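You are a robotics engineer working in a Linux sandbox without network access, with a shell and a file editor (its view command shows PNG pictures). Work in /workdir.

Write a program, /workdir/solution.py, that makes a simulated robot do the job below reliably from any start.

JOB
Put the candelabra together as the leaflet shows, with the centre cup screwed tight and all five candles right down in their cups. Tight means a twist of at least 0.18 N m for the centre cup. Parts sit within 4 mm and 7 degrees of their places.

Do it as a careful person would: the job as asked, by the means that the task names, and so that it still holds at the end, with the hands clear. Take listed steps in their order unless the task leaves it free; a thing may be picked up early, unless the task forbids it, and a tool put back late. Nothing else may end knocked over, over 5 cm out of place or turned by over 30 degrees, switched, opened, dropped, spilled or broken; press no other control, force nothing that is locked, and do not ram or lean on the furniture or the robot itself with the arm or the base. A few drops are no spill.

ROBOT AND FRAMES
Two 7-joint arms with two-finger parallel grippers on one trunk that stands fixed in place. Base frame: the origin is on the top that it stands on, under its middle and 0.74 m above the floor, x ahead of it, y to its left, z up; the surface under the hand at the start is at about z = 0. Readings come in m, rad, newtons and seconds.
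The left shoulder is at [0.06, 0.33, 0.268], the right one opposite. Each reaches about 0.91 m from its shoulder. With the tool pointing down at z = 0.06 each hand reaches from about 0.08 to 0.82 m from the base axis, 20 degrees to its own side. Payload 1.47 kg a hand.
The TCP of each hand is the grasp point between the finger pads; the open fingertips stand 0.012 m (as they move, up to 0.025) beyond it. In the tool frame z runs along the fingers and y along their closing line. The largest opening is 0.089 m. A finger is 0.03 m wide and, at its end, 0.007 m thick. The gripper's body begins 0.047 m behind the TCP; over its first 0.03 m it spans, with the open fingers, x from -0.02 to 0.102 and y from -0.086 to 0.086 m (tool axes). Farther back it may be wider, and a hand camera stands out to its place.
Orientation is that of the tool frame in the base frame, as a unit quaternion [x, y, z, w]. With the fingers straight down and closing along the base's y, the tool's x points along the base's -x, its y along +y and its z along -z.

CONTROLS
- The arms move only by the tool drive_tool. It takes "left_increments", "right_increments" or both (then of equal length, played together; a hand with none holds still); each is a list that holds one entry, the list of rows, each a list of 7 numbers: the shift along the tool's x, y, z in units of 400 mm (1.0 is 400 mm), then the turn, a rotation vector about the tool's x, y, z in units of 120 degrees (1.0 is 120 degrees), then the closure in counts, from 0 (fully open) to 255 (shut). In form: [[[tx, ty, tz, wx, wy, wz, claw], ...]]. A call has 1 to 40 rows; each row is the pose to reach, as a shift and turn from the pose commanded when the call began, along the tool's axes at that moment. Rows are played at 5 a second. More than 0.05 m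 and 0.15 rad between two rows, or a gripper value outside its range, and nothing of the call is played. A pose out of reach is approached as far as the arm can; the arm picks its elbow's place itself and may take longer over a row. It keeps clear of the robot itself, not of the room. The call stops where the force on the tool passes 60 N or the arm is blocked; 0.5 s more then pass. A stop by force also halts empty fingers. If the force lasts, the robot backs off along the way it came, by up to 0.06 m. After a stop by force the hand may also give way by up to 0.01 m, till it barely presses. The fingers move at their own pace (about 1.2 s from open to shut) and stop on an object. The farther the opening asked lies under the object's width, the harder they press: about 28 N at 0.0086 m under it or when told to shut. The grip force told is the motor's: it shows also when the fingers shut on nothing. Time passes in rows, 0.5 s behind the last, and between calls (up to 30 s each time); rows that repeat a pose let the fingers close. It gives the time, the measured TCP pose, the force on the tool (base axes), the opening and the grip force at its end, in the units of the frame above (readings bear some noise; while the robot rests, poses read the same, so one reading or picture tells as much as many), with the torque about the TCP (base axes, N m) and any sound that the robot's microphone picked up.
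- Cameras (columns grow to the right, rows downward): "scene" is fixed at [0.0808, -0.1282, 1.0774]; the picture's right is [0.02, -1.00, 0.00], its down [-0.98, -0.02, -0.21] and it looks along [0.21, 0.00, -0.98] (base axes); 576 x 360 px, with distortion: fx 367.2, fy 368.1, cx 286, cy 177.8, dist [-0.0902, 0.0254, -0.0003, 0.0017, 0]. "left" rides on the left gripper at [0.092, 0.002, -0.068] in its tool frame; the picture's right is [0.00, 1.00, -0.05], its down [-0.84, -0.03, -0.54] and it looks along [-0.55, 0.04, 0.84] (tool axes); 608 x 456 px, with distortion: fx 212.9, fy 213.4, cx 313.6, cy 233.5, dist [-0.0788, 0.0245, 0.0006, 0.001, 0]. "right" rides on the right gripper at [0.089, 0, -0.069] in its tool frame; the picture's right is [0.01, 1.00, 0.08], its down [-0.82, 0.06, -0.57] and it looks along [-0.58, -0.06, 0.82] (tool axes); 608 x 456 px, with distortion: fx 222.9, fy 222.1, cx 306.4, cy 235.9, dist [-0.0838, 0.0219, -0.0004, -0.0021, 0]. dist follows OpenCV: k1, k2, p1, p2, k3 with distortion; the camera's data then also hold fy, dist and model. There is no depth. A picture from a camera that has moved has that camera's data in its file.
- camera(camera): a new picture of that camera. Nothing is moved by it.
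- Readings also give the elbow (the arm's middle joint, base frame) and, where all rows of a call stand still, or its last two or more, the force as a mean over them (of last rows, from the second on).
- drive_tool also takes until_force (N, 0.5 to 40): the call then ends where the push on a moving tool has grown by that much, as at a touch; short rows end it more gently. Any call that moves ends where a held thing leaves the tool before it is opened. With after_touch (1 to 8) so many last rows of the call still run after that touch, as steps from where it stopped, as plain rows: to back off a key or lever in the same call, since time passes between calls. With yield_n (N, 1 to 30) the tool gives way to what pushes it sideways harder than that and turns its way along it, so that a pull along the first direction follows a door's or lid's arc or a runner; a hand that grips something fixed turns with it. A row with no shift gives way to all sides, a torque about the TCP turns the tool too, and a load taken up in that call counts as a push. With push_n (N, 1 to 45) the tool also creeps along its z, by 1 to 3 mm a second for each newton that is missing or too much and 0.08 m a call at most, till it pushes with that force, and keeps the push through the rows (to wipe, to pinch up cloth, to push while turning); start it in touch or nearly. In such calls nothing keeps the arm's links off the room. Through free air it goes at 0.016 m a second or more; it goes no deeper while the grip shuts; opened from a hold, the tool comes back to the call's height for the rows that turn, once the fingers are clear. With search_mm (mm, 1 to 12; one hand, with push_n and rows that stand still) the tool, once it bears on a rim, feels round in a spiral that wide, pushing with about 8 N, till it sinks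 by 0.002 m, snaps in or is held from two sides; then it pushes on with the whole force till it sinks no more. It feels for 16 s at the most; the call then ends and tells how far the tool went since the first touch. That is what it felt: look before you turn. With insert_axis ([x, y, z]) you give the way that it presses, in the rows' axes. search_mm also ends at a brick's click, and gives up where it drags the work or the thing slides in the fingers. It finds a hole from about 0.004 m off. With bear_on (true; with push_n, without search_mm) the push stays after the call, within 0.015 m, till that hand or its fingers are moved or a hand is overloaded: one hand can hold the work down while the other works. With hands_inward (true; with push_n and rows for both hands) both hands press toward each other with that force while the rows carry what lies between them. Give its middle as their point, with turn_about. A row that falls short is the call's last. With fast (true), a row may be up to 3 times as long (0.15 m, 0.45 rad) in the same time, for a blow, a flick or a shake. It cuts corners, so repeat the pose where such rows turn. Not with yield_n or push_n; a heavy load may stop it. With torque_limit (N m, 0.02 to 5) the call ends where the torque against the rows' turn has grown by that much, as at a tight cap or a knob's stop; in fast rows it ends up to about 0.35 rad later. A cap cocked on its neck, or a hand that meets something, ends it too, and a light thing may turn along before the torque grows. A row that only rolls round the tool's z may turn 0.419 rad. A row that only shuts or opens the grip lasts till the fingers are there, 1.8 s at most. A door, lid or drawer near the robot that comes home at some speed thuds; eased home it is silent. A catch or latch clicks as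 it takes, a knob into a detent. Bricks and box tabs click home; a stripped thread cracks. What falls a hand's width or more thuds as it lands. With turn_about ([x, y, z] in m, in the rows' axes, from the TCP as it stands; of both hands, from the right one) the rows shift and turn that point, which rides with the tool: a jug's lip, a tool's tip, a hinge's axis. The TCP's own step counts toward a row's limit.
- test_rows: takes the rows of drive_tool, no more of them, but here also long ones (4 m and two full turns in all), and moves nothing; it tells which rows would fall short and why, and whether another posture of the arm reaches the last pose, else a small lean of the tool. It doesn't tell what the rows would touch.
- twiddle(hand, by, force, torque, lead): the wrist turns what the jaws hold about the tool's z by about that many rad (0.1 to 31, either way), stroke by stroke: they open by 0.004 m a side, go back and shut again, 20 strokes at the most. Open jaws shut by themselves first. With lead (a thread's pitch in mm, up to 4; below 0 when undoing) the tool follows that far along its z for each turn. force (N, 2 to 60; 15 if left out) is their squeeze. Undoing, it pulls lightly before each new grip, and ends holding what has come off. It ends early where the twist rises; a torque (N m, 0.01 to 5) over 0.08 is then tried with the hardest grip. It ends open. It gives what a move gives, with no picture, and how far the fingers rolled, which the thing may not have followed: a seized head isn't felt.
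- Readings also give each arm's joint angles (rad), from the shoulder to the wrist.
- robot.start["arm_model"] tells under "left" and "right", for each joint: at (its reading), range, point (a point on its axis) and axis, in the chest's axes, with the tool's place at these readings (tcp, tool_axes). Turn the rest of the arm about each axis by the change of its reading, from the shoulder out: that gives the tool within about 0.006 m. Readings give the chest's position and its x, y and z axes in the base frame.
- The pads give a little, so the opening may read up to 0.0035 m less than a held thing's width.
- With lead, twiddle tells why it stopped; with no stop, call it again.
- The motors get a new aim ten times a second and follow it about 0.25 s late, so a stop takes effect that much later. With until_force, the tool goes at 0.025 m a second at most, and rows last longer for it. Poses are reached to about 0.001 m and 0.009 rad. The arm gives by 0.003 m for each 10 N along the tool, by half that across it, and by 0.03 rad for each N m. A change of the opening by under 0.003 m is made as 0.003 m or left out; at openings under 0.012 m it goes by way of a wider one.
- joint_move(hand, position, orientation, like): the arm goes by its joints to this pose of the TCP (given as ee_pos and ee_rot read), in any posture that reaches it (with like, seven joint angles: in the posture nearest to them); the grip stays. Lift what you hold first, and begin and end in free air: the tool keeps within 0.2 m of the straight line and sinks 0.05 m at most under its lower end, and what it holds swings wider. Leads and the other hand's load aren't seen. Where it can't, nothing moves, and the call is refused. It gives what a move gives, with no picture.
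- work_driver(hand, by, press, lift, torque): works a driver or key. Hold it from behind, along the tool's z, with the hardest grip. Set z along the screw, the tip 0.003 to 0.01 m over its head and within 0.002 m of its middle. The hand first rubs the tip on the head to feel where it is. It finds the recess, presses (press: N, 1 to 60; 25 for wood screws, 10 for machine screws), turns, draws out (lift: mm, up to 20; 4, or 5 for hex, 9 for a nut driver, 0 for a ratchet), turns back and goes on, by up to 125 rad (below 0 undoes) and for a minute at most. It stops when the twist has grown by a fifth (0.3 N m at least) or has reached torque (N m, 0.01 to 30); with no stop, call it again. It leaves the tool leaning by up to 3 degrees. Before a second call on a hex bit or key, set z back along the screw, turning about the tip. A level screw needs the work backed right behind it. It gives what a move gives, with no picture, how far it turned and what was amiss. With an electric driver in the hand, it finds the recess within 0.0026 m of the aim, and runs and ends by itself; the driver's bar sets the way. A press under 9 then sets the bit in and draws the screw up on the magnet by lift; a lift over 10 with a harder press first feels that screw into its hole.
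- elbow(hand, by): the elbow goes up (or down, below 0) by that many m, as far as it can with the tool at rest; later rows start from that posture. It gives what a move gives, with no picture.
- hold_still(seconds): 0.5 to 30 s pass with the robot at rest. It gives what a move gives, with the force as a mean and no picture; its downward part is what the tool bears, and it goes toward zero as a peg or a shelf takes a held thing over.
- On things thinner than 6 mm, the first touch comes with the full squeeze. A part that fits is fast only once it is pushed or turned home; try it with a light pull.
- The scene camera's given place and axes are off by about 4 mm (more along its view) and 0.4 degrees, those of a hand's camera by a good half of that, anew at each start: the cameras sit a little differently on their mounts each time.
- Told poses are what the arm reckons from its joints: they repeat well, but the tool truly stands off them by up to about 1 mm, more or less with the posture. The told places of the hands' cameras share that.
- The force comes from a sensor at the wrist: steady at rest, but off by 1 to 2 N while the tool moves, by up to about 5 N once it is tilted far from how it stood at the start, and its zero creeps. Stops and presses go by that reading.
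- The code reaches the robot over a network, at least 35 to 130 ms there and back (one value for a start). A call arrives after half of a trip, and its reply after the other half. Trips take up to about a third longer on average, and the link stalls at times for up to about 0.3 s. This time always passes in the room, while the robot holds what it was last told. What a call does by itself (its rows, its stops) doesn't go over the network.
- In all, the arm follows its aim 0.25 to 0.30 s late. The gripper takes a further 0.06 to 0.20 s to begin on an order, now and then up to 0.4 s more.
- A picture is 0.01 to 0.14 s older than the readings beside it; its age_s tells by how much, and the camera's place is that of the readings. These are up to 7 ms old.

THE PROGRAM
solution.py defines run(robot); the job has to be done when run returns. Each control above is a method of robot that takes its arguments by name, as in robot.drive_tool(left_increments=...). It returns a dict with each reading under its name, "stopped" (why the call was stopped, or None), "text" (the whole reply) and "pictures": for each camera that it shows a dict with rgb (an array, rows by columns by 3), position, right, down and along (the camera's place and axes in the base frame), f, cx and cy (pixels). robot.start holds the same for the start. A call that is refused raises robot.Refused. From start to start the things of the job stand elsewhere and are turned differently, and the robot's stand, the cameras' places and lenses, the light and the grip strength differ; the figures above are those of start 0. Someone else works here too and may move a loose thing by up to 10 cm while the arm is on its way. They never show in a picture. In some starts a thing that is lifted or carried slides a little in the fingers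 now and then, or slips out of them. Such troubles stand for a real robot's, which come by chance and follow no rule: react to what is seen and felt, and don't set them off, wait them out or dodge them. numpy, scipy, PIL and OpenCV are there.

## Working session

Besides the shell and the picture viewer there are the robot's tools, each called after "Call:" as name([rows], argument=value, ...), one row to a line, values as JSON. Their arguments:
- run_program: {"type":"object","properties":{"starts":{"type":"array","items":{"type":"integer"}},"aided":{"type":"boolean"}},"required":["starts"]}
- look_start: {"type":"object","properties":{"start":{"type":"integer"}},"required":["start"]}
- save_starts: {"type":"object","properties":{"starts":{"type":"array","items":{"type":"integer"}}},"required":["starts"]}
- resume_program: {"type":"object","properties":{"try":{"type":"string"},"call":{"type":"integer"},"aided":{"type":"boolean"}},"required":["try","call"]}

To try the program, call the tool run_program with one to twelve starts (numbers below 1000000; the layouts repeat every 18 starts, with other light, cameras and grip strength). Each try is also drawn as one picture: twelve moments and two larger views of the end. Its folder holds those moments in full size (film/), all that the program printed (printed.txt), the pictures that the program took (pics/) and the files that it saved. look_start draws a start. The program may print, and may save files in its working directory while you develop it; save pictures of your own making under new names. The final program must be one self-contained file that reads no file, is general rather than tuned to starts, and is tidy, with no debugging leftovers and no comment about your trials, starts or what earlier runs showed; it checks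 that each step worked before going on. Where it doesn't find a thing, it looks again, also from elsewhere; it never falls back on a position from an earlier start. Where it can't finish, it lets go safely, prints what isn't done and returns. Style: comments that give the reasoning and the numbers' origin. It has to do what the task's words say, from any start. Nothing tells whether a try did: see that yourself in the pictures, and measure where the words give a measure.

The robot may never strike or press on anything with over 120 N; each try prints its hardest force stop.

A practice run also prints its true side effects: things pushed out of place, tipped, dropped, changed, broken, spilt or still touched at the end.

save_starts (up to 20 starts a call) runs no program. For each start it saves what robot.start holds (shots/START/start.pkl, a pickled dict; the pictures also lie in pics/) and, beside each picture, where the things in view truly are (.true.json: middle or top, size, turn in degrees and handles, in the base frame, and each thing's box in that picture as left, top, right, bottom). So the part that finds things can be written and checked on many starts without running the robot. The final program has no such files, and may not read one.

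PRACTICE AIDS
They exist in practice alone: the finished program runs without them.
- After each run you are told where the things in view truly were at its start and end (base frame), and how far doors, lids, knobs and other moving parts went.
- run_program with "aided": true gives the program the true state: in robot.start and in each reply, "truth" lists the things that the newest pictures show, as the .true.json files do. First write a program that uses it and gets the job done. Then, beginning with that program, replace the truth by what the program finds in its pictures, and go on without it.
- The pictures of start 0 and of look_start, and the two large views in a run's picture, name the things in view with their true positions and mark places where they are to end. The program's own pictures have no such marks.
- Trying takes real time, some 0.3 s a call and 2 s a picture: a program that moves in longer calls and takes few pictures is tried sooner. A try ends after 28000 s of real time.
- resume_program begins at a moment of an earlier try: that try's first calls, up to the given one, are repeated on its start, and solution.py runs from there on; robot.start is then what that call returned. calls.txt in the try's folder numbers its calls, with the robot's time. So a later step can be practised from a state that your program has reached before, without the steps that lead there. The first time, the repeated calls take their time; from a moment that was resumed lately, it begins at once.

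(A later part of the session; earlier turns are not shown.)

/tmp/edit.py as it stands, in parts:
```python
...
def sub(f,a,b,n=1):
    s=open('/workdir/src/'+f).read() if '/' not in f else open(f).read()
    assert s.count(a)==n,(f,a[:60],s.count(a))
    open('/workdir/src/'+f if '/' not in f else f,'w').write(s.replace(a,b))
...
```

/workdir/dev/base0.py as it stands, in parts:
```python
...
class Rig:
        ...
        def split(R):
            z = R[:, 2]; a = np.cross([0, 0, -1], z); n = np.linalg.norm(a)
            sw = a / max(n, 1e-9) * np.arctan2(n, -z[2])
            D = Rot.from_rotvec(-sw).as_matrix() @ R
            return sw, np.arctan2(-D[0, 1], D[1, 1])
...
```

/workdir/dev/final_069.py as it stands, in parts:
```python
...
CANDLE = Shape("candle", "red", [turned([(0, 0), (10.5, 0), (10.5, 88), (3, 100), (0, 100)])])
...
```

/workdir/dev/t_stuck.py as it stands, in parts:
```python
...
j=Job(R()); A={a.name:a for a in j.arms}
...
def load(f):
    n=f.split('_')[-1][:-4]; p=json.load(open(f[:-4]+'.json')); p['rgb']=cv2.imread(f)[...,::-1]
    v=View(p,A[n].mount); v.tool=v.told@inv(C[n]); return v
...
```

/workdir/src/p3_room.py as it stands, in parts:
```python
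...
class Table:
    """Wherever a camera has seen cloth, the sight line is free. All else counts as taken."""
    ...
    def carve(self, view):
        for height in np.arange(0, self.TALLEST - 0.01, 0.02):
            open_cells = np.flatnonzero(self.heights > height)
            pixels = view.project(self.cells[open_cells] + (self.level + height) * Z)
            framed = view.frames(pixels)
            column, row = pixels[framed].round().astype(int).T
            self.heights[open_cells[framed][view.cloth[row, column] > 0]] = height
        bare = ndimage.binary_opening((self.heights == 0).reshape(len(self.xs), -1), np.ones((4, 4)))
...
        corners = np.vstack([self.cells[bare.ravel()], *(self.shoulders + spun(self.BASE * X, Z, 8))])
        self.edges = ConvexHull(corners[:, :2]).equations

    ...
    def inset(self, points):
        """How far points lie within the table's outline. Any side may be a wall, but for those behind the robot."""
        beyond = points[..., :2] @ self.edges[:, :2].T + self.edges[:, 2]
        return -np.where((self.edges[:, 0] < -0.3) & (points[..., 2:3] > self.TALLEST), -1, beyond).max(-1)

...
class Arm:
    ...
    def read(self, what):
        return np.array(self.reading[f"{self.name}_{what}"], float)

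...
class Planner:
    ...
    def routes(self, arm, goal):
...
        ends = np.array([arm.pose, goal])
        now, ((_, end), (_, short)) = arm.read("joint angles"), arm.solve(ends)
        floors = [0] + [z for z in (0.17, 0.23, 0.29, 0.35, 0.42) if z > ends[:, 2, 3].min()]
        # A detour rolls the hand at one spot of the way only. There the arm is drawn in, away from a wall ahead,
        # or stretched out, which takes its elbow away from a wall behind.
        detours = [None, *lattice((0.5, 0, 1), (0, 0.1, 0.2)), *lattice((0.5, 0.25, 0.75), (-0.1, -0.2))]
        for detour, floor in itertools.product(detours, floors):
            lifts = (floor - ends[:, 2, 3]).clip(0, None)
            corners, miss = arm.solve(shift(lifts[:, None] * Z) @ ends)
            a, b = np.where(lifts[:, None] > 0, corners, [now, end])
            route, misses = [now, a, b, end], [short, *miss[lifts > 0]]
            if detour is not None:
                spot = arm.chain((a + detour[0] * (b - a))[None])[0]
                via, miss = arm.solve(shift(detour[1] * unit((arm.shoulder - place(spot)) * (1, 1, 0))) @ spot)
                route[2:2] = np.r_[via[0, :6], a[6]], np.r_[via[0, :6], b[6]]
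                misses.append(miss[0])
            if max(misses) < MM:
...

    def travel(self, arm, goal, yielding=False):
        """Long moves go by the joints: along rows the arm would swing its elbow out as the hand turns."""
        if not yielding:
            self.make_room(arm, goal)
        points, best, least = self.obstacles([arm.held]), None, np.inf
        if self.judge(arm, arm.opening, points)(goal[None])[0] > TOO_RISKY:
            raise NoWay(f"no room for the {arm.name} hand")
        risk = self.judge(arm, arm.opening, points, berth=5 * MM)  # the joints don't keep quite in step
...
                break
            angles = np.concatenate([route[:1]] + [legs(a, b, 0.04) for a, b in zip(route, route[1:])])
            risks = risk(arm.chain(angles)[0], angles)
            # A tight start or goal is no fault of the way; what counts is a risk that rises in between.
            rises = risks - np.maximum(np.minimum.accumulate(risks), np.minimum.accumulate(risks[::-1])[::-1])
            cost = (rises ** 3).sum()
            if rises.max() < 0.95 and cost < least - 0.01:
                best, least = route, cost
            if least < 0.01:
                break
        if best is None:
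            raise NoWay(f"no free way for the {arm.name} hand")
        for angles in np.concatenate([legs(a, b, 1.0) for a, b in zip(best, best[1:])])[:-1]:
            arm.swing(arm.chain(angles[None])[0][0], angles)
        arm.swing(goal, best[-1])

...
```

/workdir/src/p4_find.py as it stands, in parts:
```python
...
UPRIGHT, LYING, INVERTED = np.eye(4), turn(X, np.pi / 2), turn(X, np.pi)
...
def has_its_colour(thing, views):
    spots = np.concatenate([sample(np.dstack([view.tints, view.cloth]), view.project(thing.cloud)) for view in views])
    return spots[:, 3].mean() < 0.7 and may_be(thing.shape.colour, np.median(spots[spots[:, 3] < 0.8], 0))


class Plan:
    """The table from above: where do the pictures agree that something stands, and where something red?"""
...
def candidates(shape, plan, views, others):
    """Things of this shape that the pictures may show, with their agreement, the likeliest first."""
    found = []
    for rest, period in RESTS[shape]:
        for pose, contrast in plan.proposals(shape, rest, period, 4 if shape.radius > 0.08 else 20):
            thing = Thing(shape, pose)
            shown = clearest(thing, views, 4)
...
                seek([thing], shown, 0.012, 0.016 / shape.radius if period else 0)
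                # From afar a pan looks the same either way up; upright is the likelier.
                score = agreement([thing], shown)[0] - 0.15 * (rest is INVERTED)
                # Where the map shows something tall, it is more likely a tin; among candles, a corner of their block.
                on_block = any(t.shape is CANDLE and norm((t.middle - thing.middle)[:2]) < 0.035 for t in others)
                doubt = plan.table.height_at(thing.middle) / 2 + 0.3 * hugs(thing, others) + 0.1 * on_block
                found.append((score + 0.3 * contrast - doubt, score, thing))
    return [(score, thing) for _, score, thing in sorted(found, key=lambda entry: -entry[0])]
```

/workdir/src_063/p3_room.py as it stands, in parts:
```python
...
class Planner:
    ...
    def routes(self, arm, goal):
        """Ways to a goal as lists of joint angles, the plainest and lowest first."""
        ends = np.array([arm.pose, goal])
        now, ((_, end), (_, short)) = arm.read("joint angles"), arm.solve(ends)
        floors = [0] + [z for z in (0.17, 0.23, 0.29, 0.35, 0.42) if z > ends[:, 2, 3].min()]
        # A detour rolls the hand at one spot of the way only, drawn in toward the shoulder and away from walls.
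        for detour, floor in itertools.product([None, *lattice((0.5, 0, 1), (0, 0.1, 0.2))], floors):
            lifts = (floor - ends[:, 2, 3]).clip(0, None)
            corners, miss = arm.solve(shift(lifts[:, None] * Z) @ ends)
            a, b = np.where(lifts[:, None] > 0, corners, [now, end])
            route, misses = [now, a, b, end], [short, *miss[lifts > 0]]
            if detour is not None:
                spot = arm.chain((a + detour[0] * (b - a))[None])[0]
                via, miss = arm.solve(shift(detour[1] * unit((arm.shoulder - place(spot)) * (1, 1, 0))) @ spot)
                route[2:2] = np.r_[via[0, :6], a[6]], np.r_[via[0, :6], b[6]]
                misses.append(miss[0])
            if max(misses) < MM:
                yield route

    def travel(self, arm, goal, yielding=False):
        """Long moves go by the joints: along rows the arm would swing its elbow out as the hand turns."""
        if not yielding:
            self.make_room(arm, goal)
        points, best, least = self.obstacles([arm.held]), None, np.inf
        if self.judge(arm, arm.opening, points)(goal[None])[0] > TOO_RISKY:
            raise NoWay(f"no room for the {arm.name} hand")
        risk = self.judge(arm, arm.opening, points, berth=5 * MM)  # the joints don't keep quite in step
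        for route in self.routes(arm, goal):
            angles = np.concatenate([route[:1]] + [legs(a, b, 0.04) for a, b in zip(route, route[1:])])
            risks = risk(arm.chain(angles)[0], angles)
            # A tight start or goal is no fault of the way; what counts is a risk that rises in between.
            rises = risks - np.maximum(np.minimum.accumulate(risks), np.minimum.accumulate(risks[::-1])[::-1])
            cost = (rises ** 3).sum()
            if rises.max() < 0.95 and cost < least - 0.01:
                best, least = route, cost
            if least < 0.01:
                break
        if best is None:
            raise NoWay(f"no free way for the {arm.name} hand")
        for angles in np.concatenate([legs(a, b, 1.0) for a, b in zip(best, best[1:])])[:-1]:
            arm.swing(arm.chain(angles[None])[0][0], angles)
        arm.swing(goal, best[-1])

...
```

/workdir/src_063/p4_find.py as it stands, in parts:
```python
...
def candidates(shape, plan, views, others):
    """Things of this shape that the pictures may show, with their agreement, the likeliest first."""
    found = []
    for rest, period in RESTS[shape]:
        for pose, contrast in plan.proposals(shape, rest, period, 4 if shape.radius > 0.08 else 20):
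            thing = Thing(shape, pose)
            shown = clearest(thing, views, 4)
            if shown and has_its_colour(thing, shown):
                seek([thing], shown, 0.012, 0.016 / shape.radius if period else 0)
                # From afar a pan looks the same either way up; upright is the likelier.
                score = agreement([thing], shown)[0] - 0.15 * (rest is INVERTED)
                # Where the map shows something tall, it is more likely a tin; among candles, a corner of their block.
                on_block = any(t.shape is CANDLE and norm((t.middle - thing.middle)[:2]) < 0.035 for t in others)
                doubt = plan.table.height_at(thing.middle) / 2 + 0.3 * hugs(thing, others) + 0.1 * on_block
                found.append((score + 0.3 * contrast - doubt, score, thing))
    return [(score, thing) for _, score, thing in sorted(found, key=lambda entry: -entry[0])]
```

View /workdir/view/map49.png

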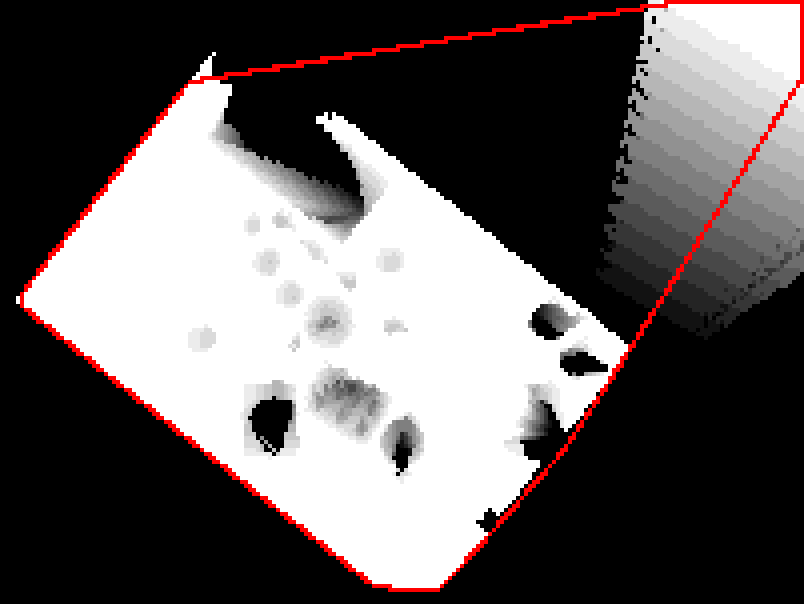

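View /workdir/view/c40.png

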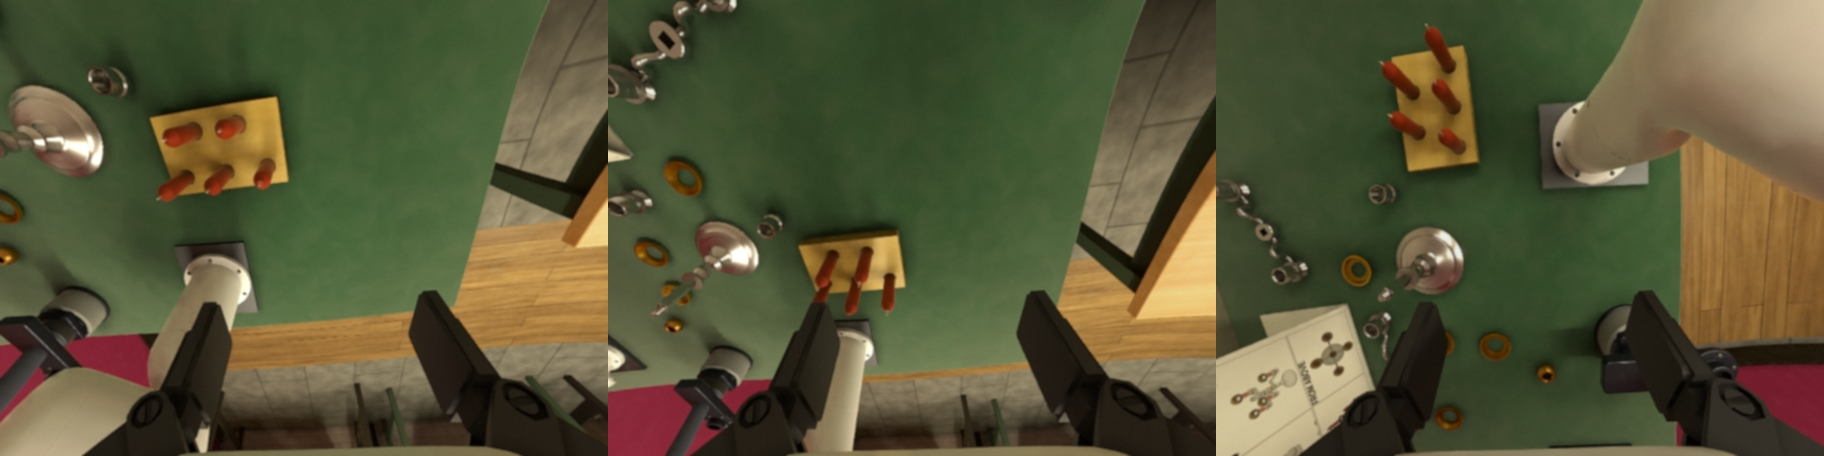

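```bash
cd /workdir && cat > /tmp/e.py <<'E'
exec(open('/workdir/dev/edit.py').read())
sub('p3_room.py','''        corners = np.vstack([self.cells[bare.ravel()]''','''        # A picture with little cloth in it may take a wall for cloth, so a patch 0.3 m from the rest doesn't count.
        patches = ndimage.label(ndimage.distance_transform_edt(~bare) * self.CELL < 0.15)[0]
        bare &= patches == np.bincount(patches[bare], minlength=1).argmax()
        corners = np.vstack([self.cells[bare.ravel()]''')
sub('p3_room.py','''        """Ways to a goal as lists of joint angles, the plainest and lowest first."""''','''        """Ways to a goal as lists of joint angles, the plainest and lowest first, and whether they stretch the arm."""''')
sub('p3_room.py','''                yield route
''','''                yield route, detour is not None and detour[1] < 0
''')
sub('p3_room.py','''        for route in self.routes(arm, goal):
''','''        for route, stretched in self.routes(arm, goal):
            if stretched and best:  # that takes the hand toward the walls, so it is the last resort
                break
''')
sub('p4_find.py','''            if shown and has_its_colour(thing, shown):
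''','''            # Standing candles are proposed for their colour; from afar they are too slim for a second test of it.
            if shown and (shape is CANDLE and rest is UPRIGHT or has_its_colour(thing, shown)):
''')
E
python3 /tmp/e.py && cat src/p[1-7]*.py > dev/final_069.py && awk 'length>120' dev/final_069.py | wc -l
cat > dev/t_last2.py <<'E'
exec(open('dev/t_last.py').read().split("d=sys.argv")[0])
import importlib.util as iu
sp=iu.spec_from_file_location('old','dev/final_067.py'); old=iu.module_from_spec(sp); sp.loader.exec_module(old)
def pics(d): return sorted([f for f in glob.glob('runs/068_start%s/pics/*.png'%d) if '/000_l' not in f and '/000_r' not in f],key=lambda f:int(f.split('/')[-1].split('_')[0]))
for d in sys.argv[1:]:
    T,O=Table([a.shoulder for a in j.arms]),old.Table([a.shoulder for a in j.arms]); V=[load(f) for f in pics(d)[:20]]; diff=[]
    for v in V:
        T.carve(v); O.carve(v); diff.append(int(((T.inset(T.cells)>0)!=(O.inset(T.cells)>0)).sum()))
    print(d,'outline cells changed',diff if any(diff) else 0,'area',(T.inset(T.cells)>0).sum(),'candles',[round(float(s),2) for s,t in candidates(CANDLE,Plan(T,V[1:],[]),V[1:],[])[:8]],flush=True)
E
sed -i 's/for route in j.routes(arm,goal)/for route,_ in j.routes(arm,goal)/' dev/t_stuck.py
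(timeout 55 python3 dev/t_last2.py 3049 3040 3041 3042 3043 3044 3045 3046 > /tmp/a.txt 2>&1 & (timeout 40 python3 dev/t_stuck.py 2>&1 | grep -v "swing right" | cut -c1-60; timeout 20 python3 dev/t_last2.py 3047 3048 3050 3032) > /tmp/b.txt 2>&1; wait); cat /tmp/a.txt /tmp/b.txt
```

```text
0
3049 outline cells changed [0, 0, 0, 0, 0, 0, 0, 0, 0, 0, 0, 0, 6100, 6056, 6056, 6056, 6056, 6056, 6056, 6084] area 10842 candles [0.63, 0.65, 0.6, 0.6, 0.6, 0.25, 0.27, 0.3]
3040 outline cells changed 0 area 10526 candles [0.75, 0.73, 0.72, 0.68, 0.65, 0.23, 0.0, -0.02]
3041 outline cells changed 0 area 11315 candles [0.73, 0.73, 0.65, 0.63, 0.63, 0.32, 0.26, 0.23]
3042 outline cells changed 0 area 10626 candles [0.65, 0.65, 0.63, 0.64, 0.63, 0.35, 0.34, 0.27]
-0.085 left fit 0.6574587679230361 12.0 [ 0.2  -0.06  0.08] 
   swing left [0.45 0.14 0.28] [ 0.41 -0.09  0.    1.98  0.0
   swing left [0.45 0.14 0.28] [ 0.41 -0.09  0.    1.98  0.0
   swing left [ 0.2  -0.06  0.17] [ 1.15 -0.    0.    2.2   
   swing left [ 0.2  -0.06  0.08] [ 1.16  0.15  0.    2.29  
0.085 left fit 0.28208140455191677 0.0 [ 0.19 -0.05  0.08] (
   swing left [0.45 0.14 0.27] [ 0.45 -0.15  0.    2.09 -0. 
   swing left [0.45 0.14 0.27] [ 0.45 -0.15  0.    2.09 -0. 
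   swing left [ 0.19 -0.05  0.17] [ 1.25 -0.15  0.    2.38  
   swing left [ 0.19 -0.05  0.08] [1.25 0.04 0.   2.48 0.   
3047 outline cells changed 0 area 11328 candles [0.69, 0.67, 0.69, 0.65, 0.65, 0.33, 0.21]
```

```bash
cd /workdir && cp dev/final_069.py solution.py && python3 -c "import solution; print('ok')"; for d in runs/068_start30{32,40,41,42,46,47,49,50} runs/064_start3016; do echo $d $(wc -l < $d/calls.txt) $(date -r $d/solution.py +%T) $(date -r $d/film.png +%T); done
```

```text
ok
runs/068_start3032 615 13:18:36 00:00:00
runs/068_start3040 251 13:18:37 00:00:00
runs/068_start3041 469 13:18:34 00:00:00
runs/068_start3042 566 13:18:37 00:00:00
runs/068_start3046 437 13:19:00 00:00:00
runs/068_start3047 472 13:18:59 00:00:00
runs/068_start3049 73 13:19:00 00:00:00
runs/068_start3050 532 13:19:01 00:00:00
runs/064_start3016 572 10:20:16 00:00:00
```

```bash
cd /workdir && cmp solution.py dev/final_069.py && grep -c "" solution.py && grep -n -i -E "truth|debug|[^_]open\(|imwrite|pickle|start [0-9]|trial|print\(" solution.py
```

```text
2031
2029:        print("Stopped:", trouble)
2031:    print("Not done: " + "; ".join(job.undone()) if job.undone() else "The candelabra is put together.")
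```

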